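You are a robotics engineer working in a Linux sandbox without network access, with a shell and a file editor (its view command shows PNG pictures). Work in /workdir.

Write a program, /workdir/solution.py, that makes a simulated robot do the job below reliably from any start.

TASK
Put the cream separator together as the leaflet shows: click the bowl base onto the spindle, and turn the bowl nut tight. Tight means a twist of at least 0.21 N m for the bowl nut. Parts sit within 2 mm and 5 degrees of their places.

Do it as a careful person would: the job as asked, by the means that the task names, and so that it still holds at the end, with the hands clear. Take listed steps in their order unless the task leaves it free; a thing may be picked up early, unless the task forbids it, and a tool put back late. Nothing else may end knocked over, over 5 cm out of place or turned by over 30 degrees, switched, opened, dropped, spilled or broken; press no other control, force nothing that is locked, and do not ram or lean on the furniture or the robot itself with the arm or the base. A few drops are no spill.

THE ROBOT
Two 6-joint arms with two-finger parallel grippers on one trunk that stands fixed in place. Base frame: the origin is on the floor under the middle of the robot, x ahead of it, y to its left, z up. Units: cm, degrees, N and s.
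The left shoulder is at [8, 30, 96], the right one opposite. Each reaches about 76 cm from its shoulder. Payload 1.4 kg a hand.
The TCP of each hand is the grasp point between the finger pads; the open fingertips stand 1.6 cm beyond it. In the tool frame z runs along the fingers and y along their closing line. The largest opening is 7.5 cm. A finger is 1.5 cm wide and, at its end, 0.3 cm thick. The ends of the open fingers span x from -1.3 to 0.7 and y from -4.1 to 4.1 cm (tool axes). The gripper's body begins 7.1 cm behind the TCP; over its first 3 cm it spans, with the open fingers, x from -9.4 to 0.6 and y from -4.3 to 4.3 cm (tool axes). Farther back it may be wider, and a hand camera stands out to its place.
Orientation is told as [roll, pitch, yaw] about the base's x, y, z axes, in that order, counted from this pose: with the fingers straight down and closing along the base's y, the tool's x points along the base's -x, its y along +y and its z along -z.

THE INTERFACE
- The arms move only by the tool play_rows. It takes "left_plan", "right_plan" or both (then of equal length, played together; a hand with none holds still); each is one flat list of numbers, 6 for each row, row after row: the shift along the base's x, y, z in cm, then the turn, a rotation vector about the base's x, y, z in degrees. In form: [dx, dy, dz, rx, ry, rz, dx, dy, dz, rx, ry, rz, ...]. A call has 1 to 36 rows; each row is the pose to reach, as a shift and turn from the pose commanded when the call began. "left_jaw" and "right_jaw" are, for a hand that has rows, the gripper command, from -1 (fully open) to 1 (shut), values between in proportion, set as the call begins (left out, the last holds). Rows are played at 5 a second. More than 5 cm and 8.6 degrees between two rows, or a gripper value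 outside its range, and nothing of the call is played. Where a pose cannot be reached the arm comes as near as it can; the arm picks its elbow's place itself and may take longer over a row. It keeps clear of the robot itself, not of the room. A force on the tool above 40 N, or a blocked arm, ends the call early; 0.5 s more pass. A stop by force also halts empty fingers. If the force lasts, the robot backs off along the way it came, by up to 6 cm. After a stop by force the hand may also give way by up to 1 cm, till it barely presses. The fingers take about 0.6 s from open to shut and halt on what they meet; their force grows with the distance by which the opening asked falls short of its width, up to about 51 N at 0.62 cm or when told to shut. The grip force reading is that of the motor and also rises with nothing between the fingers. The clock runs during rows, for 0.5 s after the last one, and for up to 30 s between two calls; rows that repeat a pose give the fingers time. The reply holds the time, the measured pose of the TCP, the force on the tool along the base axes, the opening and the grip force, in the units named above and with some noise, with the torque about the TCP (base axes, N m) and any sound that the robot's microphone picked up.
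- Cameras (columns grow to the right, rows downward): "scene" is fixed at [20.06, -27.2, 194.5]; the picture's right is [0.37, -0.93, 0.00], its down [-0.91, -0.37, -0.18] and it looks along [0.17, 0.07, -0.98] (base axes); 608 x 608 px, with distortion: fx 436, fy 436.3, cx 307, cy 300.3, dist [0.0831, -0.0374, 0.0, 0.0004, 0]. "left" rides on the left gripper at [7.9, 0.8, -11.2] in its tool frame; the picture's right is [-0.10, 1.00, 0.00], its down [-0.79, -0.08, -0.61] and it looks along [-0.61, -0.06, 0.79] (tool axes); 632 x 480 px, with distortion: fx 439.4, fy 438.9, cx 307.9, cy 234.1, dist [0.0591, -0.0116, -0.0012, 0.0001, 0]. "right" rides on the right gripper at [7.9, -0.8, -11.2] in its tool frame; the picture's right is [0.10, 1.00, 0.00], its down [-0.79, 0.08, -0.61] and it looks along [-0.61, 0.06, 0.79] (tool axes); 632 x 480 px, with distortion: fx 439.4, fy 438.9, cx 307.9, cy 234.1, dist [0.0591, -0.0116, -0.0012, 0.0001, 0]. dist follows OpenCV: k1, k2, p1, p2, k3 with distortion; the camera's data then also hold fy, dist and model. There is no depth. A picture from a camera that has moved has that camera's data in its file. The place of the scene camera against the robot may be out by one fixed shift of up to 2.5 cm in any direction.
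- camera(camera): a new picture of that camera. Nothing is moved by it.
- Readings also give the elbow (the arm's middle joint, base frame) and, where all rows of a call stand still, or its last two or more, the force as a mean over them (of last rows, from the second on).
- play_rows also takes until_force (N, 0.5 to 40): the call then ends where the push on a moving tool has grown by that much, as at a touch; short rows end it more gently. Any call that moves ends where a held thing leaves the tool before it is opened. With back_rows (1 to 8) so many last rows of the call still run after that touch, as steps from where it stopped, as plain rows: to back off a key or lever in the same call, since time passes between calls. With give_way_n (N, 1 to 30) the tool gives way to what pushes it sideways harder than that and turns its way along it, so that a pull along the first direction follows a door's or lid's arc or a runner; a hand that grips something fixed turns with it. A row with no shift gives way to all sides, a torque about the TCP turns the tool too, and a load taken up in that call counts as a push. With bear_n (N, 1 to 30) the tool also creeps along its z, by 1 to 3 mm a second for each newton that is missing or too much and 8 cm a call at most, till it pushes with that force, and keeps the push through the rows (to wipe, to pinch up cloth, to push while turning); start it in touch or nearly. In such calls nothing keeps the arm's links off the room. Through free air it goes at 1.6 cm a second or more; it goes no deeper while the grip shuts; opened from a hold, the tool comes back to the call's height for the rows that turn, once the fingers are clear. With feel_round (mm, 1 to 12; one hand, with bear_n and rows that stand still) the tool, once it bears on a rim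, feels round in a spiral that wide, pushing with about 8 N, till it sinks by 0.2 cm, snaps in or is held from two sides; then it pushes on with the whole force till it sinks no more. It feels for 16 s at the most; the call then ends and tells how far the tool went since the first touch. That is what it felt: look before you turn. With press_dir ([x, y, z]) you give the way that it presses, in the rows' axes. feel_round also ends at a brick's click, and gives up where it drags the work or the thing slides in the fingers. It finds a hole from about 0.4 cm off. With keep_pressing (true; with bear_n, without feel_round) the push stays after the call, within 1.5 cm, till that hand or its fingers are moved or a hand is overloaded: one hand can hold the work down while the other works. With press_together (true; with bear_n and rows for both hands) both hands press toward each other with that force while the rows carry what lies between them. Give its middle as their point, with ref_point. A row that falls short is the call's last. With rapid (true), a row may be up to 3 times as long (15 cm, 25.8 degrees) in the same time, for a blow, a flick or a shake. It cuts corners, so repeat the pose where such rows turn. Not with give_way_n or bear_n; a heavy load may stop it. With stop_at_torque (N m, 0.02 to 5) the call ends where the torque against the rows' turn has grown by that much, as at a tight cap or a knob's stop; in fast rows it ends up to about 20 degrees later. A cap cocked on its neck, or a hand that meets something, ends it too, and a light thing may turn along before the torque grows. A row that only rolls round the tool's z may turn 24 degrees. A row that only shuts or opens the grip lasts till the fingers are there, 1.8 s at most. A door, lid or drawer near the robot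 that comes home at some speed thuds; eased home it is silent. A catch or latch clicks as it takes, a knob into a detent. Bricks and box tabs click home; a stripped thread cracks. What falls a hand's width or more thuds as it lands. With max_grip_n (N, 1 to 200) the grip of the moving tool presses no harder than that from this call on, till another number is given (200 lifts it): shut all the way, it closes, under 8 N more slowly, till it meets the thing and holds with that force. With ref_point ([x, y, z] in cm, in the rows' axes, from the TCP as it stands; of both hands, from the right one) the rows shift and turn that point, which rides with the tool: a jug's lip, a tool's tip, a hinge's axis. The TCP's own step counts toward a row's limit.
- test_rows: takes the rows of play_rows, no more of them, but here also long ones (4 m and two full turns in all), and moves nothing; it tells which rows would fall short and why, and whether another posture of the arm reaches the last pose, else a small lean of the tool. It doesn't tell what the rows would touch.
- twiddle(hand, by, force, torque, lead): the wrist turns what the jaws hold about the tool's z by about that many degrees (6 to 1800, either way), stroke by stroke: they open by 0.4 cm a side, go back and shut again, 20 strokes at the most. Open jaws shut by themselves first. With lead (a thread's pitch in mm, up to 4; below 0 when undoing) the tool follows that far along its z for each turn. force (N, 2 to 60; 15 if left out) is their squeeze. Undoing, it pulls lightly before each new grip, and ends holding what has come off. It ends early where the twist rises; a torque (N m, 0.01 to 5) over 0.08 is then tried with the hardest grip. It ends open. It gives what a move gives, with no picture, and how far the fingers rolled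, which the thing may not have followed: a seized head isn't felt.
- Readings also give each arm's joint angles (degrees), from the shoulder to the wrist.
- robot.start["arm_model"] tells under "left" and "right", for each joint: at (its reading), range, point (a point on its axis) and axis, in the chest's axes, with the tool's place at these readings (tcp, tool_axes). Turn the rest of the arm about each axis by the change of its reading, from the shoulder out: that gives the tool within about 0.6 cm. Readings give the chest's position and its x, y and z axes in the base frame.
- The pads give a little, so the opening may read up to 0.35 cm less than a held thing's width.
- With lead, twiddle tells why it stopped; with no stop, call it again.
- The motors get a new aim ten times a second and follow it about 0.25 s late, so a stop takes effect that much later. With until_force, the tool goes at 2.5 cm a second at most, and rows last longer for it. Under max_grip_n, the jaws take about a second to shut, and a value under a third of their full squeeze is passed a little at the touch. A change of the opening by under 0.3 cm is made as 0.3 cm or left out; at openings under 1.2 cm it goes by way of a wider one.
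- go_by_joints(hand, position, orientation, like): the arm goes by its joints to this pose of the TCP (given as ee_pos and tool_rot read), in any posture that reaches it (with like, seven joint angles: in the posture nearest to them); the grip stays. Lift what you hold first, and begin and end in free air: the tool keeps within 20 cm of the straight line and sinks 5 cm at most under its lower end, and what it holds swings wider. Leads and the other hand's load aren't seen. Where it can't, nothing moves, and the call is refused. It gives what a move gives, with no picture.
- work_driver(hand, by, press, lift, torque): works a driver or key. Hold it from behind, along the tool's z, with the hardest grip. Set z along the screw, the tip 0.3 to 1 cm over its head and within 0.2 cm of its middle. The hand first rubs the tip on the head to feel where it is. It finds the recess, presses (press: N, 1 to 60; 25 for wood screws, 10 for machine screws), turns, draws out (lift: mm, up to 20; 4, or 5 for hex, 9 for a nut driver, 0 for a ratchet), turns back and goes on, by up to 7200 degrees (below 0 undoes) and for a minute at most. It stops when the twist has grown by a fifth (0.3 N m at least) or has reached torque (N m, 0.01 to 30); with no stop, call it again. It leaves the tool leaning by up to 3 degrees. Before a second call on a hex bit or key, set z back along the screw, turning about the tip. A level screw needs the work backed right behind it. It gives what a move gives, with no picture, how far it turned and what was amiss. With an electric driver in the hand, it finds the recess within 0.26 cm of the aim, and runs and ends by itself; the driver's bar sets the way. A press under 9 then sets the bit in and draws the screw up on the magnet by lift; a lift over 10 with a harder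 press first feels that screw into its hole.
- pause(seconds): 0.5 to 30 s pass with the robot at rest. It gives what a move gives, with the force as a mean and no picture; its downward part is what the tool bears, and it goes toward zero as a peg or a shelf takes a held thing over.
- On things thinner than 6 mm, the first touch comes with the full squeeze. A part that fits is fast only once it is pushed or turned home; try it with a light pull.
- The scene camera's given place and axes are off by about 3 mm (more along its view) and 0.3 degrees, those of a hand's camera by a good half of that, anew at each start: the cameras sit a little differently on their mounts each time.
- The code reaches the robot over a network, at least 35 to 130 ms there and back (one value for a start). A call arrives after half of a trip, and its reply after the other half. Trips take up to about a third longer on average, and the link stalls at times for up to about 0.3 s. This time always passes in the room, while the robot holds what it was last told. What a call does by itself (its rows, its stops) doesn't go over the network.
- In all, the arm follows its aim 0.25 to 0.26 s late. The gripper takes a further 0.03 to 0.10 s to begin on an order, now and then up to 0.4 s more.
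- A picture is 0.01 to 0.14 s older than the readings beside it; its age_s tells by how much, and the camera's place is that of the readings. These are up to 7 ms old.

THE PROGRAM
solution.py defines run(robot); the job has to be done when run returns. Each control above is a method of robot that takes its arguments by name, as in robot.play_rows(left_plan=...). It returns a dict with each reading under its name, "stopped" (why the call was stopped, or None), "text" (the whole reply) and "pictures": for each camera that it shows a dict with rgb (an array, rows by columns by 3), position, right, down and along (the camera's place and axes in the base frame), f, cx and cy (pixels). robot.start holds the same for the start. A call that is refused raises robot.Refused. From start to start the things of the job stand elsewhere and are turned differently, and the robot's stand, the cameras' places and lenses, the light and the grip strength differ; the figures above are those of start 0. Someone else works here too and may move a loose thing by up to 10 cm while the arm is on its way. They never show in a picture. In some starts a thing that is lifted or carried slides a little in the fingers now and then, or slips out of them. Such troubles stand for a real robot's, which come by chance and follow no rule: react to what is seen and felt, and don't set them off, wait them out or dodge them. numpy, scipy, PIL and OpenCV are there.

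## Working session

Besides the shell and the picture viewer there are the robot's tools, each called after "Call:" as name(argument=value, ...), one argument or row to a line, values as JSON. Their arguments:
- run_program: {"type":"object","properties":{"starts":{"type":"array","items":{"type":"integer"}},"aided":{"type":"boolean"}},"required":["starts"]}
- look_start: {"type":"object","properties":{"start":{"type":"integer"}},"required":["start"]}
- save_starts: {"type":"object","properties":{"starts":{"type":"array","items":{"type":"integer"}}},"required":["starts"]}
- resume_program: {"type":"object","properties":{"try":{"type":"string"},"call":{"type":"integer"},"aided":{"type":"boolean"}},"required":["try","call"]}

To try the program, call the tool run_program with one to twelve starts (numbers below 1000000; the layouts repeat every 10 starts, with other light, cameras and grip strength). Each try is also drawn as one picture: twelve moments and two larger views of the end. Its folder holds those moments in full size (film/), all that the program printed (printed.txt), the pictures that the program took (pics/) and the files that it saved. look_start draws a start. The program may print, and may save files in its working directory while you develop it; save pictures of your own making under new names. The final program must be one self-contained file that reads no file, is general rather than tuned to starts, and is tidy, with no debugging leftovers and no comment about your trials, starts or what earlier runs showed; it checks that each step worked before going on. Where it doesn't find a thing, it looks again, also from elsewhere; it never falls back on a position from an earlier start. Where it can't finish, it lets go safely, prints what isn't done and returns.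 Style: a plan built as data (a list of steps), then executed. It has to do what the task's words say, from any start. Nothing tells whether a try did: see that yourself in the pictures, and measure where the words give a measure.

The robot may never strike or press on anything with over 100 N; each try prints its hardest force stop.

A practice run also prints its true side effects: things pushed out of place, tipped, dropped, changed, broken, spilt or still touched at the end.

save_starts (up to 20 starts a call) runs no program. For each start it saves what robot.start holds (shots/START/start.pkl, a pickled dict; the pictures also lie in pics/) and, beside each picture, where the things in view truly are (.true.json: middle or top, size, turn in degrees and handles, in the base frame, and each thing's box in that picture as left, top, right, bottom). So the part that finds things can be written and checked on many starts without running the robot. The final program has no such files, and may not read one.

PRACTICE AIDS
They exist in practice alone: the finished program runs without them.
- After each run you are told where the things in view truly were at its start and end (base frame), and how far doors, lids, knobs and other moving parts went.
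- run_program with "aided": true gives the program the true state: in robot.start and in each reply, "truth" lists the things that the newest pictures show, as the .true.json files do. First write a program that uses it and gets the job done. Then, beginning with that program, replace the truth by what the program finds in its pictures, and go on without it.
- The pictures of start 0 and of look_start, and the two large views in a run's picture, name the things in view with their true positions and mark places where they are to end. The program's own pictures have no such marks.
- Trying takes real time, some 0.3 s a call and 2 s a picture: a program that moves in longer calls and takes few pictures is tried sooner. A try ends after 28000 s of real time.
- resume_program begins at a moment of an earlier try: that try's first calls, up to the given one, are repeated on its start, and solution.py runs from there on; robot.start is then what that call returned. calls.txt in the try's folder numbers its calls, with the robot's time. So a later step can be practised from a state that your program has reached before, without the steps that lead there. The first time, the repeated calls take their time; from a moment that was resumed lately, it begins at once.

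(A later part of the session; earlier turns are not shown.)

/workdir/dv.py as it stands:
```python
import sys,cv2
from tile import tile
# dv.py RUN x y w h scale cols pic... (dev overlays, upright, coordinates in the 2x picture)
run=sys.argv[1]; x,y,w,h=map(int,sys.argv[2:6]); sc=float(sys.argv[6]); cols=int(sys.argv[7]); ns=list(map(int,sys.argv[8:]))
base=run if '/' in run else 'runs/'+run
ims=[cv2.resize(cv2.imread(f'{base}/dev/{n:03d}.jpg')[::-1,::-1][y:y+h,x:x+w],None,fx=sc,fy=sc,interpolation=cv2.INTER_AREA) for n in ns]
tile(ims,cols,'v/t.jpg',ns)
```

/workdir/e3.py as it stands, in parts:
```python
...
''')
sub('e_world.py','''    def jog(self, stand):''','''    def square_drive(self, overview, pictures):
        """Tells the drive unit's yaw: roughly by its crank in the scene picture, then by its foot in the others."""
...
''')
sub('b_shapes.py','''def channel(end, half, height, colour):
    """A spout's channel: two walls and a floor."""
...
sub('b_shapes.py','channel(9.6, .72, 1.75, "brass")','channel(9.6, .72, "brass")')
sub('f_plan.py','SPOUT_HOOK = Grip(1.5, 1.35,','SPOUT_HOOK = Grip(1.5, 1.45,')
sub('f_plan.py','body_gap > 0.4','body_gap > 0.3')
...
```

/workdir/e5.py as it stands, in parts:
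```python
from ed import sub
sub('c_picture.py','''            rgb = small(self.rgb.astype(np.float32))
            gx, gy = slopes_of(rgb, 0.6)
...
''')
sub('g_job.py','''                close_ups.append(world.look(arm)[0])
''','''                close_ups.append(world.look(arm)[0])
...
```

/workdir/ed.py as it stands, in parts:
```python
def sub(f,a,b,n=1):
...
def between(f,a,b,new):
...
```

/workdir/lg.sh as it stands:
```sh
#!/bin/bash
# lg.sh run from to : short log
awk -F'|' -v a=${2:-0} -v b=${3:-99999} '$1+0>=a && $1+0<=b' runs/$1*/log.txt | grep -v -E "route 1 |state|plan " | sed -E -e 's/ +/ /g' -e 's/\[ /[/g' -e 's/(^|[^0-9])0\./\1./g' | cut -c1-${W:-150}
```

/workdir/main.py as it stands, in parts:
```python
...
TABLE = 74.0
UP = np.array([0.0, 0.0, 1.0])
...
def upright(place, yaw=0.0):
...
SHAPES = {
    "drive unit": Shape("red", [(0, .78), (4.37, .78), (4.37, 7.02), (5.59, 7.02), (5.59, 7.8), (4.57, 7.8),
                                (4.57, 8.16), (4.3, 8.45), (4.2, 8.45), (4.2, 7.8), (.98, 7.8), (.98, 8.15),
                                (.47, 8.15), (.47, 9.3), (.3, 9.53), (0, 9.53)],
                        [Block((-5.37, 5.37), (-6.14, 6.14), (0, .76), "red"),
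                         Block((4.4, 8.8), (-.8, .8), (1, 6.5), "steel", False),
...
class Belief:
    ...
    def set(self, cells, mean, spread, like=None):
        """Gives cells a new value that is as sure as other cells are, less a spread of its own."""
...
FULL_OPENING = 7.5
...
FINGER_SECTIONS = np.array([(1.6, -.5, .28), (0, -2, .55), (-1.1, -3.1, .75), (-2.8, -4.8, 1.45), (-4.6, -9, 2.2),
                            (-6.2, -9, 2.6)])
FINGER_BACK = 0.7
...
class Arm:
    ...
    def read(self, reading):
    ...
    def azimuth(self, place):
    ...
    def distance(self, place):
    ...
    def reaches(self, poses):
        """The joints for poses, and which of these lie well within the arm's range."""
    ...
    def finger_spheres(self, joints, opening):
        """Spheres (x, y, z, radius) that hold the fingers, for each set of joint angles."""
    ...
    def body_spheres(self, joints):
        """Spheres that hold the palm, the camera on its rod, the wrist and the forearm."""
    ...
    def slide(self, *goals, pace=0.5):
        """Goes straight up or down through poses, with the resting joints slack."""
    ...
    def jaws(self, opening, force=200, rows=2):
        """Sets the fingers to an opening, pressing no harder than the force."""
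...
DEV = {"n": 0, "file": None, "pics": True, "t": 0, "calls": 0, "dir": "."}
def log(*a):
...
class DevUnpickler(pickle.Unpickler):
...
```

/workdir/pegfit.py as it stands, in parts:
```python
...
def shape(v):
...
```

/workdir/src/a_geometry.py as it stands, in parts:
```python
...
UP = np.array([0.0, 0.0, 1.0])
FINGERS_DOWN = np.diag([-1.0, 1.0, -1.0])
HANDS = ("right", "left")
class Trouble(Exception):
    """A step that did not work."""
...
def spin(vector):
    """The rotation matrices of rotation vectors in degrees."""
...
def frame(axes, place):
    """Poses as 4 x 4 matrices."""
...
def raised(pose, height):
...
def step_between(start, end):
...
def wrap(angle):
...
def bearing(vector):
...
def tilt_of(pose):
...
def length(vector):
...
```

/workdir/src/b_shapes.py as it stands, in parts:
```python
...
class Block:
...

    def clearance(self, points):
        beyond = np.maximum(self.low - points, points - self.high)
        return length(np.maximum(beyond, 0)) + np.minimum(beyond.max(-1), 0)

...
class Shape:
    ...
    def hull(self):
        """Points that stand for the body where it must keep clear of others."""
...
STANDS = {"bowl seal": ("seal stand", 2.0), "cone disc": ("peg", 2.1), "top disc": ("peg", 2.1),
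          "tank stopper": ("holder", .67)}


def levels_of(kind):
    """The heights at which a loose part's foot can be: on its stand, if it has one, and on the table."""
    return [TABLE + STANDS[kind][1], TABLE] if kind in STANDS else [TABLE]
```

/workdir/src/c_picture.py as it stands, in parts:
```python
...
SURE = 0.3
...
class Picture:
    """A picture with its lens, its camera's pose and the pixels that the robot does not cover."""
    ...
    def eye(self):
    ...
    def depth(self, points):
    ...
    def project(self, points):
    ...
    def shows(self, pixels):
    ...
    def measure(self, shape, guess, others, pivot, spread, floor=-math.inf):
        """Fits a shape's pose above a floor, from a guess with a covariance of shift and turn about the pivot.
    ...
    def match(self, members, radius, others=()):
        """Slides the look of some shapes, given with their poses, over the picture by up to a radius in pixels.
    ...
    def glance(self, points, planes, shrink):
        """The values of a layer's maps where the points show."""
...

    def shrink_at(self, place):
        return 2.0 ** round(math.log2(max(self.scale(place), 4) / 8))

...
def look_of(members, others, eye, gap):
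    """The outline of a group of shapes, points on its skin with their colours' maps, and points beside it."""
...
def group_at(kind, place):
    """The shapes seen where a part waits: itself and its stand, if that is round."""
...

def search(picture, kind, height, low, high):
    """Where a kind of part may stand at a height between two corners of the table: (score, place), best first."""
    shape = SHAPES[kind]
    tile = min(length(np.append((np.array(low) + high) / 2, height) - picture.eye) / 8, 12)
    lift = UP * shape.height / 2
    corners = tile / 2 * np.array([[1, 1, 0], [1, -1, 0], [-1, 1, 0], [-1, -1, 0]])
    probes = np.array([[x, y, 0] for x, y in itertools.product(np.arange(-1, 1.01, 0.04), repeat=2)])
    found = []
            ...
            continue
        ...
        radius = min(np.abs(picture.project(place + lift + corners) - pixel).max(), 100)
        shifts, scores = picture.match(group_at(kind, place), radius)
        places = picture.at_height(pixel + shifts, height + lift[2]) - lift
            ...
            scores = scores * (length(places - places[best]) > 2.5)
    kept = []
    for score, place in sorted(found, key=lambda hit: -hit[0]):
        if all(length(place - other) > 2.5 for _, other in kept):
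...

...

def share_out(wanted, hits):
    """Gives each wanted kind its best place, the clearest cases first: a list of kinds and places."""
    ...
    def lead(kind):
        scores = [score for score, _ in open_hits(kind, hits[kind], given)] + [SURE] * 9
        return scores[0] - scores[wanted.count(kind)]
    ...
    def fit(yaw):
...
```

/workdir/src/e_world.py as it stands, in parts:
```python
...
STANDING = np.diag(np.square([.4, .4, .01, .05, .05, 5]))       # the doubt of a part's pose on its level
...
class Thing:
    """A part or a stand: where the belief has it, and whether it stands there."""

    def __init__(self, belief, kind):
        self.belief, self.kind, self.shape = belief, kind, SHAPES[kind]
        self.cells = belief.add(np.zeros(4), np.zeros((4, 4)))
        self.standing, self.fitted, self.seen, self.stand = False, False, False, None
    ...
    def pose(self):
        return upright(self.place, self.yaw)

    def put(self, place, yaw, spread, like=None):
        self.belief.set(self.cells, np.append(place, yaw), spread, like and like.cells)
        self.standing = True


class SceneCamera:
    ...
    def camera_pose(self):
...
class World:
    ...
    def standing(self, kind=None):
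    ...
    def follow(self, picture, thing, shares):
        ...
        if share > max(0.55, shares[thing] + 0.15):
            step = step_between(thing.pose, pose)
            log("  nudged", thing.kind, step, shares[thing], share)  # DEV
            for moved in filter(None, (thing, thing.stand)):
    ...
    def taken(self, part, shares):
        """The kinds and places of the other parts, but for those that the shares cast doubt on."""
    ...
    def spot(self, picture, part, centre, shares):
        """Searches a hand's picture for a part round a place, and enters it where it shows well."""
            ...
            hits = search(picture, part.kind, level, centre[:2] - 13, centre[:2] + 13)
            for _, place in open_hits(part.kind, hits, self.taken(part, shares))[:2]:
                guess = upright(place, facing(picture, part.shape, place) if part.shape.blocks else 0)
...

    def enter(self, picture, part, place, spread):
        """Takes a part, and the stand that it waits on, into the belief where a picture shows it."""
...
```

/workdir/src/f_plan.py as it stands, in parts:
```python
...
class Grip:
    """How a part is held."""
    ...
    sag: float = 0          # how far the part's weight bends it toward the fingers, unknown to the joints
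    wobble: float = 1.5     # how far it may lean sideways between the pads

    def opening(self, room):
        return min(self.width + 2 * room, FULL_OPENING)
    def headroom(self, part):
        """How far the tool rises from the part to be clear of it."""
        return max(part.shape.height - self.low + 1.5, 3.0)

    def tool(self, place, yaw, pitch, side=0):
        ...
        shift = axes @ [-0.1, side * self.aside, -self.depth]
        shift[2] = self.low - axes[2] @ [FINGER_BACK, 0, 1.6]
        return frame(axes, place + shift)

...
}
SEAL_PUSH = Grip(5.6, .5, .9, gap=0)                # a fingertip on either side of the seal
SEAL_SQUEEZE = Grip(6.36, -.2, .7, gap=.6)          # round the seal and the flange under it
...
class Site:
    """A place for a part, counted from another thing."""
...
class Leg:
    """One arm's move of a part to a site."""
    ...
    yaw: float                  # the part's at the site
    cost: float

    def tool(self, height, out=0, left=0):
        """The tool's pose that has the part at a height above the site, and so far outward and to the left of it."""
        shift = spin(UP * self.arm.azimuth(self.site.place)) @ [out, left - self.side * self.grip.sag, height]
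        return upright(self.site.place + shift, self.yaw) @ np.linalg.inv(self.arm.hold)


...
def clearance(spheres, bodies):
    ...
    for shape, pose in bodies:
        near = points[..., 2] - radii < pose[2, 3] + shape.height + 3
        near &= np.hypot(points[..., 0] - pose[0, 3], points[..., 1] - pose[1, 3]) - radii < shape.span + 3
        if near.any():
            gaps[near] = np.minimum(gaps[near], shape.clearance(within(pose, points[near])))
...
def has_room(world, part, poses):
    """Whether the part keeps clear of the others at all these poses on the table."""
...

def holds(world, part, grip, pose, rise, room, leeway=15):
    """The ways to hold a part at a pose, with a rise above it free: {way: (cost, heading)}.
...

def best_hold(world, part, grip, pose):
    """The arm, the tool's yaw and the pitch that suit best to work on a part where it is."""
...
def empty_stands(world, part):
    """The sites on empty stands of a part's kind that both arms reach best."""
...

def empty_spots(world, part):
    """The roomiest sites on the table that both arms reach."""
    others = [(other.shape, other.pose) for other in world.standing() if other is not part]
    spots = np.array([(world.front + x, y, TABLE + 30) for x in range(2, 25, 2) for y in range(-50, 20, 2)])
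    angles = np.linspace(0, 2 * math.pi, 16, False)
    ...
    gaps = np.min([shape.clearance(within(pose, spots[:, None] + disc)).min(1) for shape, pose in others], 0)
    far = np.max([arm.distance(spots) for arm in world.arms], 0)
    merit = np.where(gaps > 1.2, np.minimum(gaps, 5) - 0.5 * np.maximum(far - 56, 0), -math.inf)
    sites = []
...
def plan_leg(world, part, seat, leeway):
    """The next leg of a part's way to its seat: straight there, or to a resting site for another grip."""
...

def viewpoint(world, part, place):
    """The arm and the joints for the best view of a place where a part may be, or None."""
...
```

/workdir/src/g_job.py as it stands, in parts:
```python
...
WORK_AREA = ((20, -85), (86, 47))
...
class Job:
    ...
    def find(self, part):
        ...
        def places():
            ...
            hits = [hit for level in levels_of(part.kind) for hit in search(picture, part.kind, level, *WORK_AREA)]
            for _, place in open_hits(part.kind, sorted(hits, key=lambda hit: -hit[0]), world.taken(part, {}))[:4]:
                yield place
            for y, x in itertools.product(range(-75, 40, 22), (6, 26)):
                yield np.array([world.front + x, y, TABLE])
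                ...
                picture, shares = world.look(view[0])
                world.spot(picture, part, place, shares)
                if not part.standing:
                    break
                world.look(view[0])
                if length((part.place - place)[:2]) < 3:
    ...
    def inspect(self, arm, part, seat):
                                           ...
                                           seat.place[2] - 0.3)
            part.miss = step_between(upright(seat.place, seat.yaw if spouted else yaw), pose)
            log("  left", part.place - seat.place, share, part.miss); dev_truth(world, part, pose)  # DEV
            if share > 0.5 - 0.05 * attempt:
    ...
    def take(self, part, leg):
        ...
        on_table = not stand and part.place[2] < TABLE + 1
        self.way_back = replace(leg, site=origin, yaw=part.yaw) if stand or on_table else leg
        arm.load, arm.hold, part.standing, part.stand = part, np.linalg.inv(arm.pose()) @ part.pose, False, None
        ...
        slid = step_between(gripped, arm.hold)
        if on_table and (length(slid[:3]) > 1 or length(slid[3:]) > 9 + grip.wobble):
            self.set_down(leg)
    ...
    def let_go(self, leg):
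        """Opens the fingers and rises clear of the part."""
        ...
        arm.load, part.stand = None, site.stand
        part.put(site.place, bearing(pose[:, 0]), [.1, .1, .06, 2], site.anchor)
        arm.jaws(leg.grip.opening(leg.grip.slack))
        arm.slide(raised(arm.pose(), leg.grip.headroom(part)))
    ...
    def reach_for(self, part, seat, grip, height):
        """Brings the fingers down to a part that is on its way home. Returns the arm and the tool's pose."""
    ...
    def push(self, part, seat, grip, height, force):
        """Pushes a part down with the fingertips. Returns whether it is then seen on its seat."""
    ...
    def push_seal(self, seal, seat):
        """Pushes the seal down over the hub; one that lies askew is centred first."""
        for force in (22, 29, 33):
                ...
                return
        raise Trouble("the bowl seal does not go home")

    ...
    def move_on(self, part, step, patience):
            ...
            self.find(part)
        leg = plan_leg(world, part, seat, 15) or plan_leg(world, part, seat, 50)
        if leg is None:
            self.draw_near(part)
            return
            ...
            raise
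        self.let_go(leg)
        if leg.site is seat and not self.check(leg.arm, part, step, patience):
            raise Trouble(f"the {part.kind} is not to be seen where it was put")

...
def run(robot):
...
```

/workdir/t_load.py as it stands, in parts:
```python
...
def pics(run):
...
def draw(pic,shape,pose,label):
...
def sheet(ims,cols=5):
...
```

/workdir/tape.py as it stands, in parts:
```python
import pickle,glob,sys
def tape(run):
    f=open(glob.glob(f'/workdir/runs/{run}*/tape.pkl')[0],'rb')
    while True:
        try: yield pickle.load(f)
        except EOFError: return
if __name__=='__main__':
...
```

```bash
cd /workdir; W=150 ./lg.sh 027_start100 38 58 | grep -v "settle\|spot\|trim" | cut -c1-130; python3 dv.py 027_start100 300 300 700 660 0.6 4 17 18 24 25 26 28 29 35
```

```text
39|p15 look right jump [-.04 -.08 -.03 -.03 .02 -.07] skim80 crea72 unit54
39|p15 load .69 moved [.07 -.02 -.14 .06 1.42 -.02] tilt 1.96 opening 1.5
39|p15 aim 0 .36
46|p16 look right jump [-.02 -. -.02 -.01 .02 -.02] skim81 crea74 unit57
46|p16 load .73 moved [-. . . -.01 -.1 .01] tilt .07 opening 1.5
46|p16 aim 1 .07
48|p17 look right jump [-. -.1 .01 -.01 -.01 -.14] skim81 crea68 unit46
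48|p17 load .69 moved [.01 .01 -.03 -.09 .06 .06] tilt .16 opening 1.5
48|p17 lowered [-.04 .02 .19] .16 [.3, -.3, 2.0]
49|p17 HEARD ['heard: snap']
49|p17 press 20 [-.05 -.05 .07 .24 .06 -.11] [-3.9, 1.2, 3.9]
52|p18 look right jump [-.02 . -.01 -.05 .05 .03] base91 skim58 crea73 unit72
52|p18 left [-.02 -.01 -.01] .92 [-. -.03 .04 -.11 -.45 . ]
52|p18 LEG bowl seal right 55 1 swing -22.12 3.33 to [49.02 -32.32 82.98] elbow 141.0 128.11
53|p18 route 4 .0
57|p19 look right jump [.27 .25 -.22 .45 -.51 .35] guar75 seal93 stan89 nut75 floa70 cham62 hood78 stop76
57|p19 aim 0 .41
```

View /workdir/v/t.jpg

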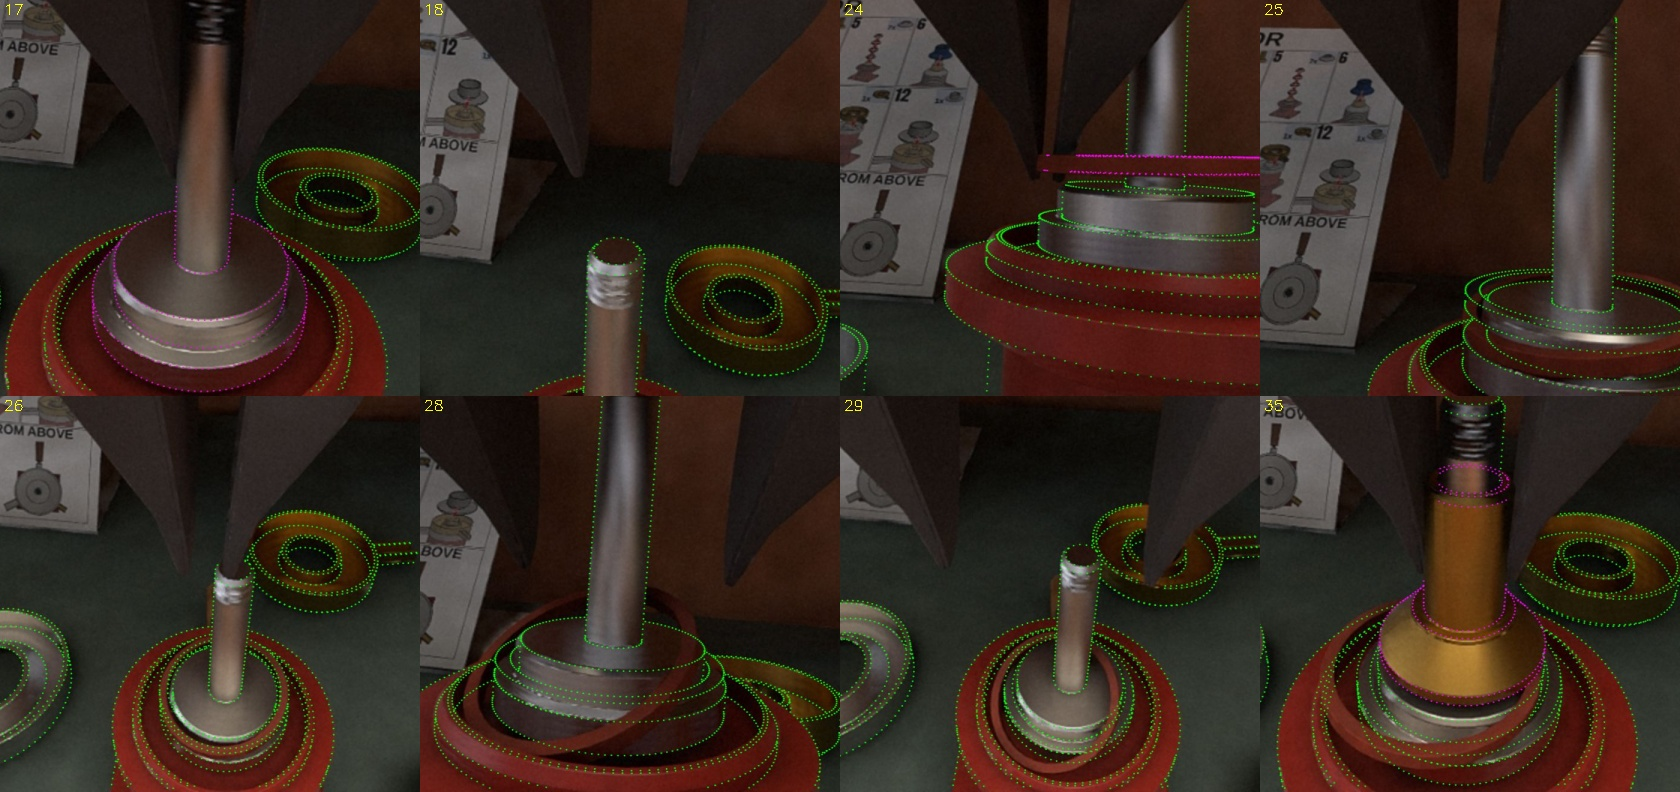

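```bash
cd /workdir; cat > seals.py <<'E'
import sys,re,glob
for d in sorted(sum([glob.glob(f'runs/{a}*/log.txt') for a in sys.argv[1:]],[])):
    on=False; out=[]
    for l in open(d):
        if 'LEG bowl seal' in l: on=True
        elif 'LEG' in l: on=False
        if not on: continue
        p=l.split()[0].split('|')[1]
        m=re.search(r'left \[.*?\] ([\d.]+) \[(.*?)\]',l)
        if m: v=list(map(float,m[2].split())); out.append('%s s%s xy%.2f z%.2f t%.0f'%(p,m[1][1:],(v[0]**2+v[1]**2)**.5,v[2],(v[3]**2+v[4]**2)**.5))
        if 'squeezed' in l: out.append('SQ'+l.split()[-1])
        m=re.search(r'lowered \[(.*?)\]',l)
        if m: out.append('lo '+' '.join(m[1].split()[:2]))
    if out: print(d[5:].split('/')[0][-3:],' | '.join(out))
E
python3 seals.py 025 026 027; python3 dv.py 027_start100 300 400 700 560 1 2 25 27
```

```text
t70 lo -0.06 0.01 | p26 s.6 xy0.07 z0.46 t7 | SQ6.3 | SQ6.29 | p32 s.88 xy0.10 z0.11 t0
t71 lo -0.29 -0. | p25 s.6 xy0.06 z0.25 t4 | p28 s.86 xy0.07 z0.11 t0
t72 lo -0.01 0.06 | p26 s.89 xy0.07 z0.65 t4 | p29 s.85 xy0.04 z0.07 t0
t73 lo 0.07 -0.02 | p27 s.6 xy0.09 z0.47 t1 | p32 s.85 xy0.08 z0.10 t0
t74 lo -0.05 0.05 | p26 s.88 xy0.04 z0.47 t8 | SQ6.34 | SQ6.38 | p32 s.73 xy0.06 z0.12 t0
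t75 lo -0.11 -0.06 | p27 s.6 xy0.05 z0.38 t0 | p30 s.91 xy0.01 z0.07 t0
t76 lo 0.05 -0.04 | p26 s.6 xy0.05 z0.46 t1 | p28 s.91 xy0.07 z0.08 t0
t77 lo -0. 0.03 | p29 s.96 xy0.04 z0.54 t0 | p32 s.88 xy0.03 z0.05 t0
t78 lo -0.03 0.03 | p25 s.61 xy0.07 z0.39 t0 | p28 s.87 xy0.04 z0.07 t0
t79 lo 0.08 0.01 | p25 s.9 xy0.04 z0.69 t0 | p28 s.79 xy0.07 z0.11 t1
t80 lo -0.03 -0. | p28 s.62 xy0.04 z0.39 t1 | p30 s.89 xy0.06 z0.09 t0
t81 lo -0.02 0.04 | p26 s.94 xy0.07 z0.51 t1 | p29 s.75 xy0.11 z0.11 t1
t82 lo -0.06 0.05 | p33 s.54 xy0.27 z0.35 t2 | p35 s.85 xy0.03 z0.10 t0
t83 lo -0.12 0.06 | p27 s.91 xy0.01 z0.62 t5 | SQ6.27 | SQ6.27 | p33 s.9 xy0.06 z0.01 t0
t84 lo 0.04 -0.05 | p27 s.89 xy0.03 z0.48 t8 | SQ6.38 | SQ6.31 | p34 s.91 xy0.08 z0.08 t0
t85 lo -0.08 -0.07 | p28 s.55 xy0.16 z0.49 t9 | SQ6.4 | SQ6.4 | p33 s.87 xy0.04 z0.04 t0
t86 lo -0.04 0.06 | p34 s.7 xy0.01 z0.53 t5 | SQ6.34 | SQ6.36 | p39 s.68 xy0.03 z0.11 t0
t87 lo -0.19 0.01 | p26 s.57 xy0.05 z0.51 t1 | p29 s.58 xy0.02 z0.37 t1 | SQ6.35 | SQ6.35 | p36 s.8 xy0.02 z0.08 t0
t88 lo -0.15 -0.01 | p23 s.91 xy0.03 z0.67 t1 | p26 s.91 xy0.02 z0.07 t0
t89 lo -0.02 0.07 | p27 s.59 xy0.02 z0.39 t1 | p30 s.57 xy0.08 z0.08 t1
100 lo 0.03 0.07 | p25 s.5 xy0.14 z-0.12 t7 | p26 s.69 xy0.06 z0.59 t3 | p28 s.43 xy0.06 z0.02 t1 | p29 s.68 xy0.08 z-0.04 t1
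t92 lo -0. -0.02 | p28 s.94 xy0.04 z0.48 t1 | p30 s.85 xy0.02 z0.09 t0
t93 lo -0.01 0.04 | p26 s.93 xy0.04 z0.48 t8 | SQ6.27 | SQ6.27 | p33 s.84 xy0.04 z0.06 t0
t94 lo -0.03 0.04 | p31 s.57 xy0.04 z0.34 t0 | p34 s.86 xy0.02 z0.05 t0
t97 lo 0.01 0.09 | p25 s.52 xy0.01 z0.52 t0 | p27 s.92 xy0.05 z0.09 t0
t98 lo -0.02 0.1 | p29 s.69 xy0.10 z0.50 t7 | SQ6.27 | SQ6.27 | p35 s.85 xy0.06 z0.08 t0
```

View /workdir/v/t.jpg

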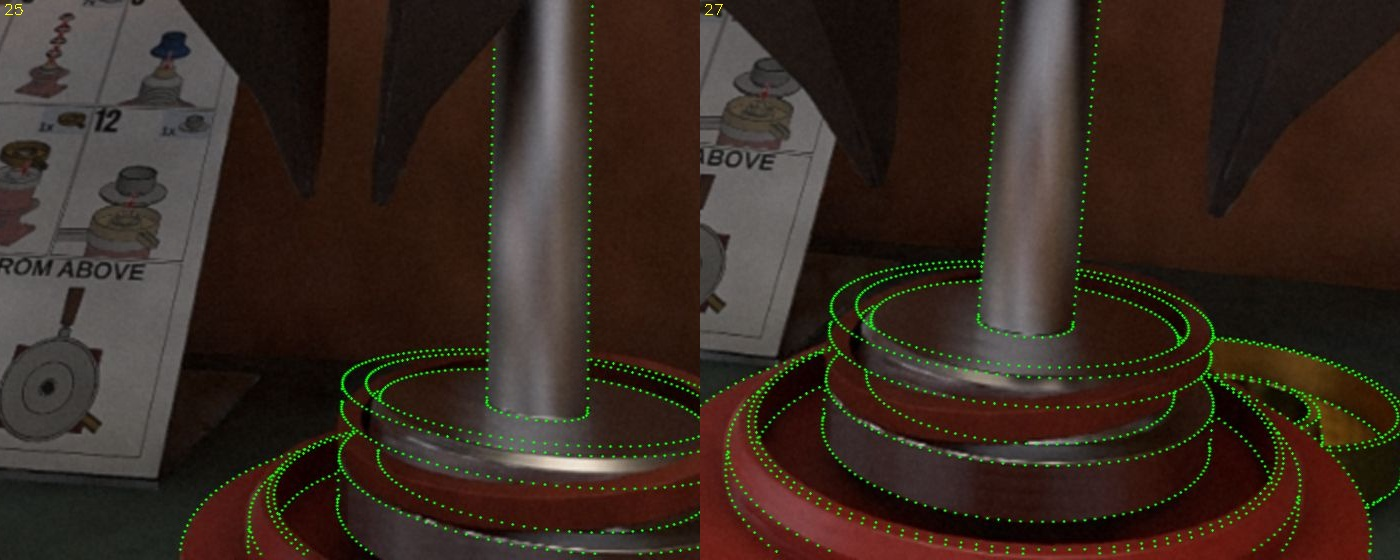

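```bash
cd /workdir; cat > sl2.py <<'E'
import sys,re,glob
for d in sorted(glob.glob('runs/0[12]*/log.txt')):
    L=open(d).read().splitlines(); leg=None; n=0; out=[]
    for i,l in enumerate(L):
        m=re.search(r'LEG (\w+ \w+) (\w+)',l)
        if m: leg=m[1]; n+=1; 
        if 'TROUBLE' in l and 'left the tool' in l:
            f=[re.sub(' +',' ',x.split('FIND')[1].split('[')[1].split(']')[0]) for x in L[i:i+4] if 'FIND' in x][:1]
            nxt=[x for x in L[i+1:] if 'LEG' in x or 'TROUBLE' in x][:1]
            out.append('%s@%s %s %s'%(leg,l.split('|')[0],f,'ok' if nxt and 'LEG' in nxt[0] else 'LOST'))
    if n>=10 or out: print(d[5:].split('/')[0],n,out)
E
python3 sl2.py
```

```text
016_start32 13 []
021_start41 10 []
021_start42 14 []
021_start44 10 []
023_start50 14 []
023_start51 13 []
023_start52 16 []
023_start53 24 []
023_start55 21 []
023_start56 28 []
023_start57 26 []
023_start59 19 []
024_start63 11 []
024_start65 11 []
024_start66 10 []
024_start67 11 ["cream spout@154 [' 55.65 -30.51 85.93'] ok"]
024_start69 11 []
025_start70 22 []
025_start71 27 []
025_start72 26 []
025_start73 12 []
025_start74 14 []
025_start75 23 []
025_start76 28 []
025_start77 25 []
025_start78 26 []
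025_start79 25 []
026_start80 24 ["skim spout@536 [' 54.65 -17.86 94.22'] ok"]
026_start81 25 ["milk tank@647 ['68.11 22.82 83.64'] ok"]
026_start82 25 ["top disc@358 [' 49.82 -16.22 94.78'] ok"]
026_start83 24 []
026_start84 23 []
026_start85 22 []
026_start86 15 ["bowl guard@507 [' 50.32 -19.9 92.1 '] LOST"]
026_start87 28 ["milk distributor@140 [' 48.26 -18.42 78.06'] ok", 'cone disc@388 [] ok', "milk tank@841 ['51.56 28.07 82.45'] LOST"]
026_start88 25 []
026_start89 20 []
027_start100 9 ["milk distributor@173 [' 41.23 -32.5 95.91'] ok"]
027_start92 24 []
027_start93 23 []
027_start94 24 []
027_start97 26 []
027_start98 24 []
027_start99 1 ["bowl base@34 [' 47.53 -17.13 85.45'] LOST"]
```

```bash
cd /workdir; cat > t_seal.py <<'E'
from t_load import *
import subprocess
for line in subprocess.run('python3 seals.py 026 027',shell=True,capture_output=True,text=True).stdout.splitlines():
    tag=line.split()[0].lstrip('t'); run=('026' if int(tag)<90 else '027')+'_start'+tag
    want={int(p):z for p,z in re.findall(r'p(\d+) (s\S+ xy\S+ z\S+ t\d+)',line)}; out=[]
    for num,pic,things,tool,opening,load,hold,job in pics(run):
        if num>max(want): break
        if num not in want: continue
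        base=[q for k,q,_ in things if k=='bowl base'][0]; others=[(SHAPES[k],q) for k,q,_ in things if k!='bowl seal']; sh=SHAPES['bowl seal']
        seat=np.append(base[:2,3],TABLE+8.98)
        def tint(pose):
            _,skin,planes,_=look_of([(sh,pose)],others,pic.eye,1)
            return pic.glance(skin,planes,1).sum()/max(pic.shows(pic.project(skin)).sum(),1)
        out.append('%s tint %.2f'%(want[num].split()[0],tint(upright(seat+.05*UP))))
    print(tag,' | '.join(out),flush=True)
E
python3 t_seal.py
```

```text
80 s.62 tint 1.07 | s.89 tint 0.96
81 s.94 tint 0.49 | s.75 tint 0.98
82 s.54 tint 0.71 | s.85 tint 0.99
83 s.91 tint 0.71 | s.9 tint 0.95
84 s.89 tint 0.93 | s.91 tint 1.00
85 s.55 tint 0.64 | s.87 tint 0.97
86 s.7 tint 0.48 | s.68 tint 0.97
87 s.57 tint 0.96 | s.58 tint 0.96 | s.8 tint 0.93
88 s.91 tint 0.32 | s.91 tint 0.98
89 s.59 tint 0.96 | s.57 tint 0.97
100 s.5 tint 0.46 | s.69 tint 0.95 | s.43 tint 0.38 | s.68 tint 0.41
92 s.94 tint 0.50 | s.85 tint 0.99
93 s.93 tint 0.89 | s.84 tint 0.98
94 s.57 tint 1.15 | s.86 tint 0.99
97 s.52 tint 0.80 | s.92 tint 0.97
98 s.69 tint 0.89 | s.85 tint 0.95
```

```bash
cd /workdir; sed -n 20,105p src/a_geometry.py | grep -v '^$'; cat ed.py
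```

```text
class Trouble(Exception):
    """A step that did not work."""
# ---------------------------------------------------------------- geometry
def spin(vector):
    """The rotation matrices of rotation vectors in degrees."""
    x, y, z = np.moveaxis(np.radians(np.asarray(vector, float)), -1, 0)
    angle = np.sqrt(x * x + y * y + z * z)[..., None, None] + 1e-12
    zero = np.zeros_like(x)
    cross = np.stack([zero, -z, y, z, zero, -x, -y, x, zero], -1).reshape(x.shape + (3, 3)) / angle
    return np.eye(3) + np.sin(angle) * cross + (1 - np.cos(angle)) * (cross @ cross)
def frame(axes, place):
    """Poses as 4 x 4 matrices."""
    axes, place = np.asarray(axes, float), np.asarray(place, float)
    pose = np.zeros(np.broadcast_shapes(axes.shape[:-2], place.shape[:-1]) + (4, 4))
    pose[..., :3, :3], pose[..., :3, 3], pose[..., 3, 3] = axes, place, 1
    return pose
def upright(place, yaw=0.0):
    return frame(spin(UP * yaw), place)
def pitched(place, yaw, pitch):
    """A tool pose whose fingers lean forward from straight down and close along a level line."""
    return frame(spin(UP * yaw) @ spin([0, -pitch, 0]) @ FINGERS_DOWN, place)
def raised(pose, height):
    return frame(pose[..., :3, :3], pose[..., :3, 3] + np.multiply.outer(height, UP))
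def nudged(pose, step):
    """The pose after a shift and a turn about its own origin, both in base axes."""
    return frame(spin(step[..., 3:]) @ pose[..., :3, :3], pose[..., :3, 3] + step[..., :3])
def swayed(pose, pivot, steps):
    """The pose after shifts and turns about a pivot."""
    joint = frame(np.eye(3), pivot)
    return nudged(joint, np.array(steps, float)) @ np.linalg.inv(joint) @ pose
def step_between(start, end):
    turn = end[..., :3, :3] @ np.swapaxes(start[..., :3, :3], -1, -2)
    shift = end[..., :3, 3] - start[..., :3, 3]
    vector = Rotation.from_matrix(turn.reshape(-1, 3, 3)).as_rotvec(degrees=True)
    return np.concatenate([shift, vector.reshape(shift.shape)], -1)
def carry(pose, points):
    """Points of the pose's frame in the frame outside it."""
    return points @ np.swapaxes(pose[..., :3, :3], -1, -2) + (
        pose[:3, 3] if pose.ndim == 2 else pose[..., None, :3, 3])
def within(pose, points):
    return (points - pose[:3, 3]) @ pose[:3, :3]
def squared_up(axes):
    u, _, v = np.linalg.svd(np.array(axes, float).T)
    return u @ v
def wrap(angle):
    return (angle + 180) % 360 - 180
def bearing(vector):
    return math.degrees(math.atan2(vector[1], vector[0]))
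def tilt_of(pose):
    return math.degrees(math.acos(np.clip(pose[2, 2], -1, 1)))
def length(vector):
    return np.linalg.norm(vector, axis=-1)
def sub(f,a,b,n=1):
    s=open('/workdir/src/'+f).read(); assert a in s,(f,a); open('/workdir/src/'+f,'w').write(s.replace(a,b) if n==0 else s.replace(a,b,n))
def between(f,a,b,new):
    s=open('/workdir/src/'+f).read(); i=s.index(a); j=s.index(b,i) if b else len(s); open('/workdir/src/'+f,'w').write(s[:i]+new+s[j:])
```

```bash
cd /workdir; cp -r src src_bak7; cat > e6.py <<'E'
from ed import sub, between
# shapes
sub('b_shapes.py','''    def clearance(self, points):
        """How far points of its own frame''','''    def tipped(self, angle, over=0.0):
        """The body's pose on a level when it is tipped toward x, with a height on its axis over the origin."""
        axes = spin([0, angle, 0])
        return frame(axes, [-over * axes[0, 2], 0, -(self.hull() @ axes[2]).min()])

    def clearance(self, points):
        """How far points of its own frame''')
sub('b_shapes.py','''          "tank stopper": ("holder", .67)}
''','''          "tank stopper": ("holder", .67)}
# How a part lies when it has fallen over, counted from the point under which it is then gripped.
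FALLEN = {kind: SHAPES[kind].tipped(angle, over) for kind, angle, over in (
    ("bowl base", 105.2, 6.5), ("milk distributor", 104.9, 3.8), ("top disc", 109.2, 2.3), ("bowl hood", 90, 2.8),
    ("tank stopper", 85.4, 7.1))}
''')
sub('a_geometry.py','''FINGERS_DOWN =''','''LEVEL = np.eye(4)
FINGERS_DOWN =''')
# pictures
sub('c_picture.py','''    def shrink_at(self, place):''','''    def tint(self, shape, pose, others):
        """The share of a shape's skin that shows its colour."""
        _, skin, planes, _ = look_of([(shape, pose)], others, self.eye, 1)
        return self.glance(skin, planes, 1).sum() / max(self.shows(self.project(skin)).sum(), 1)

    def shrink_at(self, place):''')
sub('c_picture.py','''def search(picture, kind, height, low, high):
    """Where a kind of part may stand at a height between two corners of the table: (score, place), best first."""''','''def search(picture, kind, height, low, high, lie=None):
    """Where a kind of part may stand, or else lie, between two corners of a level: (score, place), best first."""''')
sub('c_picture.py','''    lift = UP * shape.height / 2
    corners = tile''','''    lift = UP * (shape.height / 2 if lie is None else shape.radius)
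    corners = tile''')
sub('c_picture.py','''picture.match(group_at(kind, place), radius)''','''picture.match(group_at(kind, place) if lie is None else [(shape, upright(place) @ lie)], radius)''')
between('c_picture.py','''    kept = []
    for score, place in sorted(found''','''def share_out''','''    return distinct(found)


def search_fallen(picture, kind, low, high):
    """Where a kind of part may lie on its side between two corners of the table: (score, place, yaw), best first."""
    return distinct([(*hit, yaw) for yaw in range(0, 360, 10) if kind in FALLEN
                     for hit in search(picture, kind, TABLE, low, high, upright(0 * UP, yaw) @ FALLEN[kind])])


def distinct(hits):
    """The hits that have no better one close by, best first."""
    kept = []
    for hit in sorted(hits, key=lambda hit: -hit[0]):
        if all(length(hit[1] - other[1]) > 2.5 for other in kept):
            kept.append(hit)
    return kept


def open_hits(radius, hits, taken):
    """The good hits for a part of some radius at places that no other part, given by its kind and place, takes up."""
    return [hit for hit in hits if hit[0] > SURE and all(
        length((hit[1] - place)[:2]) > 0.8 * (radius + SHAPES[kind].radius) for kind, place in taken)]


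''')
sub('c_picture.py','open_hits(kind, hits[kind], given)','open_hits(SHAPES[kind].radius, hits[kind], given)',0)
# world
sub('e_world.py','''    """A part or a stand: where the belief has it, and whether it stands there."""

''','''    """A part or a stand: where the belief has it, and whether it stands there."""
    lie = LEVEL                     # its pose, counted from its place and yaw
    tint = 0.0                      # the share of it that showed its colour on its seat

''')
sub('e_world.py','''        return upright(self.place, self.yaw)

    def put(self, place, yaw, spread, like=None):
        self.belief.set(self.cells, np.append(place, yaw), spread, like and like.cells)
        self.standing = True
''','''        return upright(self.place, self.yaw) @ self.lie

    @property
    def fallen(self):
        return tilt_of(self.lie) > 45

    def put(self, place, yaw, spread, like=None, lie=LEVEL):
        self.belief.set(self.cells, np.append(place, yaw), spread, like and like.cells)
        self.standing, self.lie = True, lie
''')
sub('e_world.py','open_hits(part.kind, hits, self.taken(part, shares))[:2]','open_hits(part.shape.radius, hits, self.taken(part, shares))[:2]')
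sub('e_world.py','''            step = step_between(thing.pose, pose)
''','''            step = step_between(upright(thing.place, thing.yaw), pose @ np.linalg.inv(thing.lie))
''')
sub('e_world.py','''    def enter(self, picture''','''    def spot_fallen(self, picture, part, centre, shares):
        """Searches a hand's picture for a part on its side round a place, and enters it where it shows well."""
        hits, lie = search_fallen(picture, part.kind, centre[:2] - 7, centre[:2] + 7), FALLEN.get(part.kind)
        fits = [picture.measure(part.shape, upright(place, yaw + turn) @ lie, self.bodies(part), place, STANDING)
                for _, place, yaw in open_hits(0, hits, self.taken(part, shares))[:3] for turn in (0, -8, 8)]
        pose, share = max(fits, key=lambda fit: fit[1], default=(None, 0))
        log("  spot fallen", part.kind, [(round(h[0], 2), h[1], h[2]) for h in hits[:3]], share)  # DEV
        if share > 0.5:
            pose, part.stand = pose @ np.linalg.inv(lie), None
            part.put(pose[:3, 3], bearing(pose[:, 0]), [.4, .4, .03, 4], lie=lie)

    def enter(self, picture''')
# plan
sub('f_plan.py','''    wobble: float = 1.5     # how far it may lean sideways between the pads
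''','''    wobble: float = 1.5     # how far it may lean sideways between the pads
    rise: float = 0         # how far the tool rises to be clear of a part that has fallen over
''')
sub('f_plan.py','return max(part.shape.height - self.low + 1.5, 3.0)','return self.rise or max(part.shape.height - self.low + 1.5, 3.0)')
sub('f_plan.py','''        shift[2] = self.low - axes[2] @ [FINGER_BACK, 0, 1.6]
''','''        shift[2] = self.low - min(axes[2] @ [x, 0, 1.6] for x in (FINGER_BACK, FINGER_SECTIONS[0, 1]))
''')
sub('f_plan.py','''SEAL_PUSH =''','''FALLEN_GRIPS = {
    "bowl base": Grip(1.6, .45, .5, rise=5),
    "milk distributor": Grip(2.36, .4, .6, rise=4),
    "top disc": Grip(3.08, .6, .7, rise=3.5),
    "bowl hood": Grip(6.26, 2, .5, rise=5.5),
    "tank stopper": Grip(2.22, .3, .8, rise=3),
}
SEAL_PUSH =''')
sub('f_plan.py','''    cost: float

    def tool(''','''    cost: float
    lie: np.ndarray = None      # how the part is tipped there, if at all

    def tool(''')
sub('f_plan.py','''        return upright(self.site.place + shift, self.yaw) @ np.linalg.inv(self.arm.hold)
''','''        pose = upright(self.site.place + shift, self.yaw)
        return (pose if self.lie is None else pose @ self.lie) @ np.linalg.inv(self.arm.hold)
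''')
sub('f_plan.py','''        near = points[..., 2] - radii < pose[2, 3] + shape.height + 3
        near &= np.hypot(points[..., 0] - pose[0, 3], points[..., 1] - pose[1, 3]) - radii < shape.span + 3
''','''        margin = radii + 3 + shape.height * length(pose[:2, 2])
        near = points[..., 2] - pose[2, 3] < shape.height + margin
        near &= np.hypot(points[..., 0] - pose[0, 3], points[..., 1] - pose[1, 3]) < shape.span + margin
''')
between('f_plan.py','def holds(','def best_hold(','''def effort(world, part, arm, pose, tools, rise, opening):
    """How awkward each tool pose is on a part at a pose, with a rise above it; infinite where it cannot be taken."""
    joints, reached = arm.reaches(np.stack([raised(tools, h) for h in (0, rise / 2, rise + 2.5)], 1))
    costs, joints = np.full(len(tools), math.inf), joints[reached.all(1)]
    if len(joints):
        bodies = [(other.shape, other.pose) for other in world.standing() if other is not part] + [(part.shape, pose)]
        fingers = clearance(arm.finger_spheres(joints[:, 0], opening), bodies)
        body = clearance(arm.body_spheres(joints), bodies).min(1)
        cramp = np.maximum(joints[..., 2] - 135, 46 - joints[..., 2]).max(1, initial=0)
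        cost = (cramp / 10) ** 2 + 4 * np.maximum(0.5 - fingers, 0) + np.maximum(2.5 - body, 0)
        costs[reached.all(1)] = np.where((fingers > 0.03) & (body > 0.3), cost, math.inf)
    return costs


def holds(world, part, grip, pose, rise, room, leeway=15):
    """The ways to hold a part at a pose, with a rise above it free: {way: (cost, heading)}.

    A way is an arm, a pitch within the leeway, a side and, for a part that is not round, the heading.
    """
    place, yaw = pose[:3, 3], bearing(pose[:, 0])
    pitches, found = [pitch for pitch in range(20, 75, 5) if abs(pitch - grip.pitch) <= leeway], {}
    for arm in [arm for arm in world.arms if arm.distance(place) < 80]:
        swing = 65 if part.shape.blocks else 45
        headings = [h for h in range(-180, 180, 10) if abs(wrap(yaw + h - arm.azimuth(place) - grip.swing)) < swing]
        ways = list(itertools.product(pitches, (1, -1) if grip.aside else (0,), headings))
        tools = np.array([grip.tool(place, yaw + heading, pitch, side) for pitch, side, heading in ways])
        costs = effort(world, part, arm, pose, tools, rise, grip.opening(room))
        for (pitch, side, heading), tool, cost in zip(ways, tools, costs):
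            swung = wrap(yaw + heading - arm.azimuth(tool[:3, 3]) - grip.swing)
            cost += ((pitch - grip.pitch) / 15) ** 2 + (swung / 30) ** 2 + part.failures.count((arm, pitch))
            way = (arm, pitch, side, heading if part.shape.blocks else None)
            if cost < found.get(way, (math.inf,))[0]:
                found[way] = (cost, heading)
    return found


''')
sub('f_plan.py','''def empty_spots(world, part):
    """The roomiest sites on the table that both arms reach."""''','''def empty_spots(world, part, arms=None, reach=56):
    """The roomiest sites on the table within the reach of some arms, or of both."""''')
sub('f_plan.py','for x in range(2, 25, 2) for y in range(-50, 20, 2)])','for x in range(2, 25, 2) for y in range(-60, 40, 2)])')
sub('f_plan.py','for arm in world.arms], 0)\n    merit = np.where(gaps > 1.2, np.minimum(gaps, 5) - 0.5 * np.maximum(far - 56, 0), -math.inf)','for arm in arms or world.arms], 0)\n    merit = np.where(gaps > 1.2, np.minimum(gaps, 5) - 0.5 * np.maximum(far - reach, 0), -math.inf)')
sub('f_plan.py','''def viewpoint(''','''def plan_righting(world, part):
    """The next leg for a part that has fallen over: onto its foot, or to lie where it can be stood up from."""
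    grip, ways = FALLEN_GRIPS[part.kind], list(itertools.product((0, 180), range(-30, 60, 5)))
    grasps = np.linalg.inv(part.pose) @ np.array([grip.tool(part.place, part.yaw + way[0], way[1]) for way in ways])

    def efforts(arm, site, yaw, lie, room):
        pose = upright(site.place, yaw) @ lie
        if site.anchor is not part and not site.height and not has_room(world, part, pose):
            return np.full(len(ways), math.inf)
        return effort(world, part, arm, pose, pose @ grasps, max(site.hover, grip.rise - 2.5), grip.opening(room))

    choices = []
    for arm in world.arms:
        starts = efforts(arm, Site(part, 0, grip.rise), part.yaw, part.lie, grip.gap)
        starts += [part.failures.count((arm, pitch)) for _, pitch in ways]
        if starts.min() == math.inf:
            continue
        spots, yaws = empty_spots(world, part, [arm], 44), range(0, 360, 30)
        steady = part.shape.tipped(0) is not None and part.kind != "tank stopper"
        lies = [part.shape.tipped(lean) for lean in ((0, 12, 24) if steady else (0,))]
        ends = list(itertools.product(spots if steady else empty_stands(world, part), yaws, lies))
        finals = np.array([efforts(arm, *end, grip.slack) + tilt_of(end[2]) / 15 for end in ends]).reshape(-1, len(ways))
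        costs = starts + finals
        if ends and costs.min() > 8:
            rests = list(itertools.product(spots, yaws, [part.lie]))
            middles = np.array([efforts(arm, *rest, grip.gap) for rest in rests]).reshape(-1, len(ways))
            onward = (middles + finals.min(0)).min(1, keepdims=True)
            ends, costs = ends + rests, np.vstack([costs, starts + middles + onward + 4])
        if costs.min(initial=math.inf) < math.inf:
            end, way = np.unravel_index(costs.argmin(), costs.shape)
            (site, yaw, lie), (heading, pitch) = ends[end], ways[way]
            choices.append(Leg(grip, arm, pitch, 0, heading, site, yaw, costs.min(), lie))
    return min(choices, key=lambda leg: leg.cost, default=None)


def viewpoint(''')
sub('f_plan.py','steady = part.shape.tipped(0) is not None and part.kind != "tank stopper"','steady = part.kind != "tank stopper"')
# job
sub('g_job.py','''            for _, place in open_hits(part.kind, sorted(hits, key=lambda hit: -hit[0]), world.taken(part, {}))[:4]:
                yield place
''','''            taken = world.taken(part, {})
            hits = open_hits(part.shape.radius, hits, taken)
            if part.place.any():
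                hits += open_hits(0, search_fallen(picture, part.kind, *WORK_AREA), taken)
            for hit in distinct(hits)[:5]:
                yield hit[1]
''')
sub('g_job.py','''                world.spot(picture, part, place, shares)
                if not part.standing:
                    break
''','''                for spot in (world.spot, world.spot_fallen):
                    if not part.standing:
                        spot(picture, part, place, shares)
                if not part.standing:
                    break
''')
sub('g_job.py','''            part.miss = step_between(upright(seat.place''','''            part.tint = picture.tint(part.shape, pose, world.bodies(part))
            part.miss = step_between(upright(seat.place''')
sub('g_job.py','log("  left", part.place - seat.place, share, part.miss)','log("  left", part.place - seat.place, share, part.miss, "tint", part.tint)')
sub('g_job.py','replace(leg, site=origin, yaw=part.yaw) if stand','replace(leg, site=origin, yaw=part.yaw, lie=part.lie) if stand')
sub('g_job.py','if on_table and (length(slid','if on_table and not part.fallen and (length(slid')
sub('g_job.py','''        part.put(site.place, bearing(pose[:, 0]), [.1, .1, .06, 2], site.anchor)
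''','''        if tilt_of(pose) > 60:
            part.put(site.place, bearing(pose[:, 2]), [.5, .5, .06, 8], site.anchor, part.lie)
        else:
            part.put(site.place, bearing(pose[:, 0]), [.1, .1, .06, 2], site.anchor)
''')
between('g_job.py','''        """Pushes the seal down over the hub''','''        raise Trouble("the bowl seal does not go home")''','''        """Centres the seal from two sides and pushes it down over the hub."""
        for force in (22, 29, 33):
            for swing in (-45, 45):
                arm, tool = self.reach_for(seal, seat, replace(SEAL_SQUEEZE, swing=swing), 0)
                arm.jaws(0, 6, 9)
                log("  squeezed", arm.opening)  # DEV
                arm.jaws(FULL_OPENING)
                arm.slide(raised(tool, 3))
            if self.push(seal, seat, SEAL_PUSH, 0.2, force) and seal.tint > 0.7:
                return
''')
sub('g_job.py','''        leg = plan_leg(world, part, seat, 15) or plan_leg(world, part, seat, 50)
        if leg is None:
''','''        if part.fallen:
            leg = plan_righting(world, part)
        else:
            leg = plan_leg(world, part, seat, 15) or plan_leg(world, part, seat, 50)
        if leg is None:
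''')
sub('g_job.py','''        self.let_go(leg)
        if leg.site is seat and''','''        self.let_go(leg)
        part.seen = leg.lie is None
        if leg.site is seat and''')
E
python3 e6.py && python3 build.py && cat > t_fall.py <<'E'
from t_load import *
import time
main.log=print
run,kind,after=sys.argv[1],sys.argv[2],int(sys.argv[3])
d=glob.glob(f'runs/{run}*')[0]
st=[s for s in sorted(glob.glob(d+'/state/*.pkl')) if int(s[-8:-4])<=after][-1]
job=DevUnpickler(open(st,'rb')).load()['job']; w=job.world; part=[t for t in w.things if t.kind==kind][0]; part.standing=False
for n,name,kw,r in tape(run):
    if n>after and name=='camera' and kw['camera']=='scene':
        pic=Picture(r['pictures']['scene']); pic.pose=w.scene.camera_pose(); t=time.time()
        H=open_hits(0,search_fallen(pic,kind,*WORK_AREA),w.taken(part,{})); print(n,round(time.time()-t),[(round(h[0],2),h[1],h[2]) for h in H[:6]]); break
c=H[0][1]; ims=[]
for num,pic,things,tool,opening,load,hold,_ in pics(run):
    if num<int(sys.argv[4]) or len(ims)>=5: continue
    px=pic.project(c+UP*2)
    if pic.depth(c)>10 and pic.shows(px[None])[0] and length(pic.eye-c)<42:
        part.standing=False; t=time.time(); w.spot_fallen(pic,part,c,{}); print(num,part.standing,part.place,part.yaw,round(time.time()-t),round(length(pic.eye-c)))
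        ims.append(draw(pic,part.shape,part.pose,str(num)))
        if part.standing: pickle.dump((part.place,part.yaw),open('v/fall.pkl','wb'))
if ims: sheet(ims)
E
OMP_NUM_THREADS=1 python3 t_fall.py 027_start99 "bowl base" 34 14 2>&1 | cut -c1-260
```

```text
38 50 [(0.35, array([ 43.76, -11.19,  74.  ]), 100), (0.35, array([85.34, 30.17, 74.  ]), 310), (0.34, array([92.45, 36.2 , 74.  ]), 310), (0.32, array([76.04, 28.55, 74.  ]), 20), (0.32, array([90.  , 33.62, 74.  ]), 310), (0.32, array([83.67, 34.45, 74.  ]),
  spot fallen bowl base [(0.38, array([ 43.87, -11.25,  74.  ]), 100), (0.32, array([ 38.21, -14.61,  74.  ]), 200), (0.27, array([ 43.87, -15.59,  74.  ]), 20)] 0.7398648648648649
14 True [ 43.72 -11.09  74.  ] 101.0338947291334 11 25
  spot fallen bowl base [(0.45, array([ 43.84, -11.17,  74.  ]), 100), (0.41, array([ 39.61, -15.15,  74.  ]), 190), (0.39, array([ 38.1 , -12.22,  74.  ]), 190)] 0.6507177033492823
21 True [ 43.73 -11.07  74.  ] 101.03004038862618 9 24
  spot fallen bowl base [(0.38, array([ 43.98, -11.28,  74.  ]), 100), (0.33, array([ 38.78, -14.96,  74.  ]), 200), (0.27, array([ 43.58, -15.83,  74.  ]), 20)] 0.7633333333333333
27 True [ 43.76 -11.11  74.  ] 101.08847550559149 11 25
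  spot fallen bowl base [(0.48, array([ 43.78, -11.2 ,  74.  ]), 100), (0.42, array([ 39.61, -15.14,  74.  ]), 190), (0.4, array([ 38.31, -12.24,  74.  ]), 190)] 0.6985645933014354
34 True [ 43.75 -11.1   74.  ] 101.00143800372346 9 24
  spot fallen bowl base [(0.39, array([ 43.92, -11.23,  74.  ]), 100), (0.32, array([ 38.23, -14.7 ,  74.  ]), 200), (0.27, array([ 43.87, -15.68,  74.  ]), 20)] 0.7516556291390728
40 True [ 43.77 -11.11  74.  ] 101.07274559691234 10 25
```

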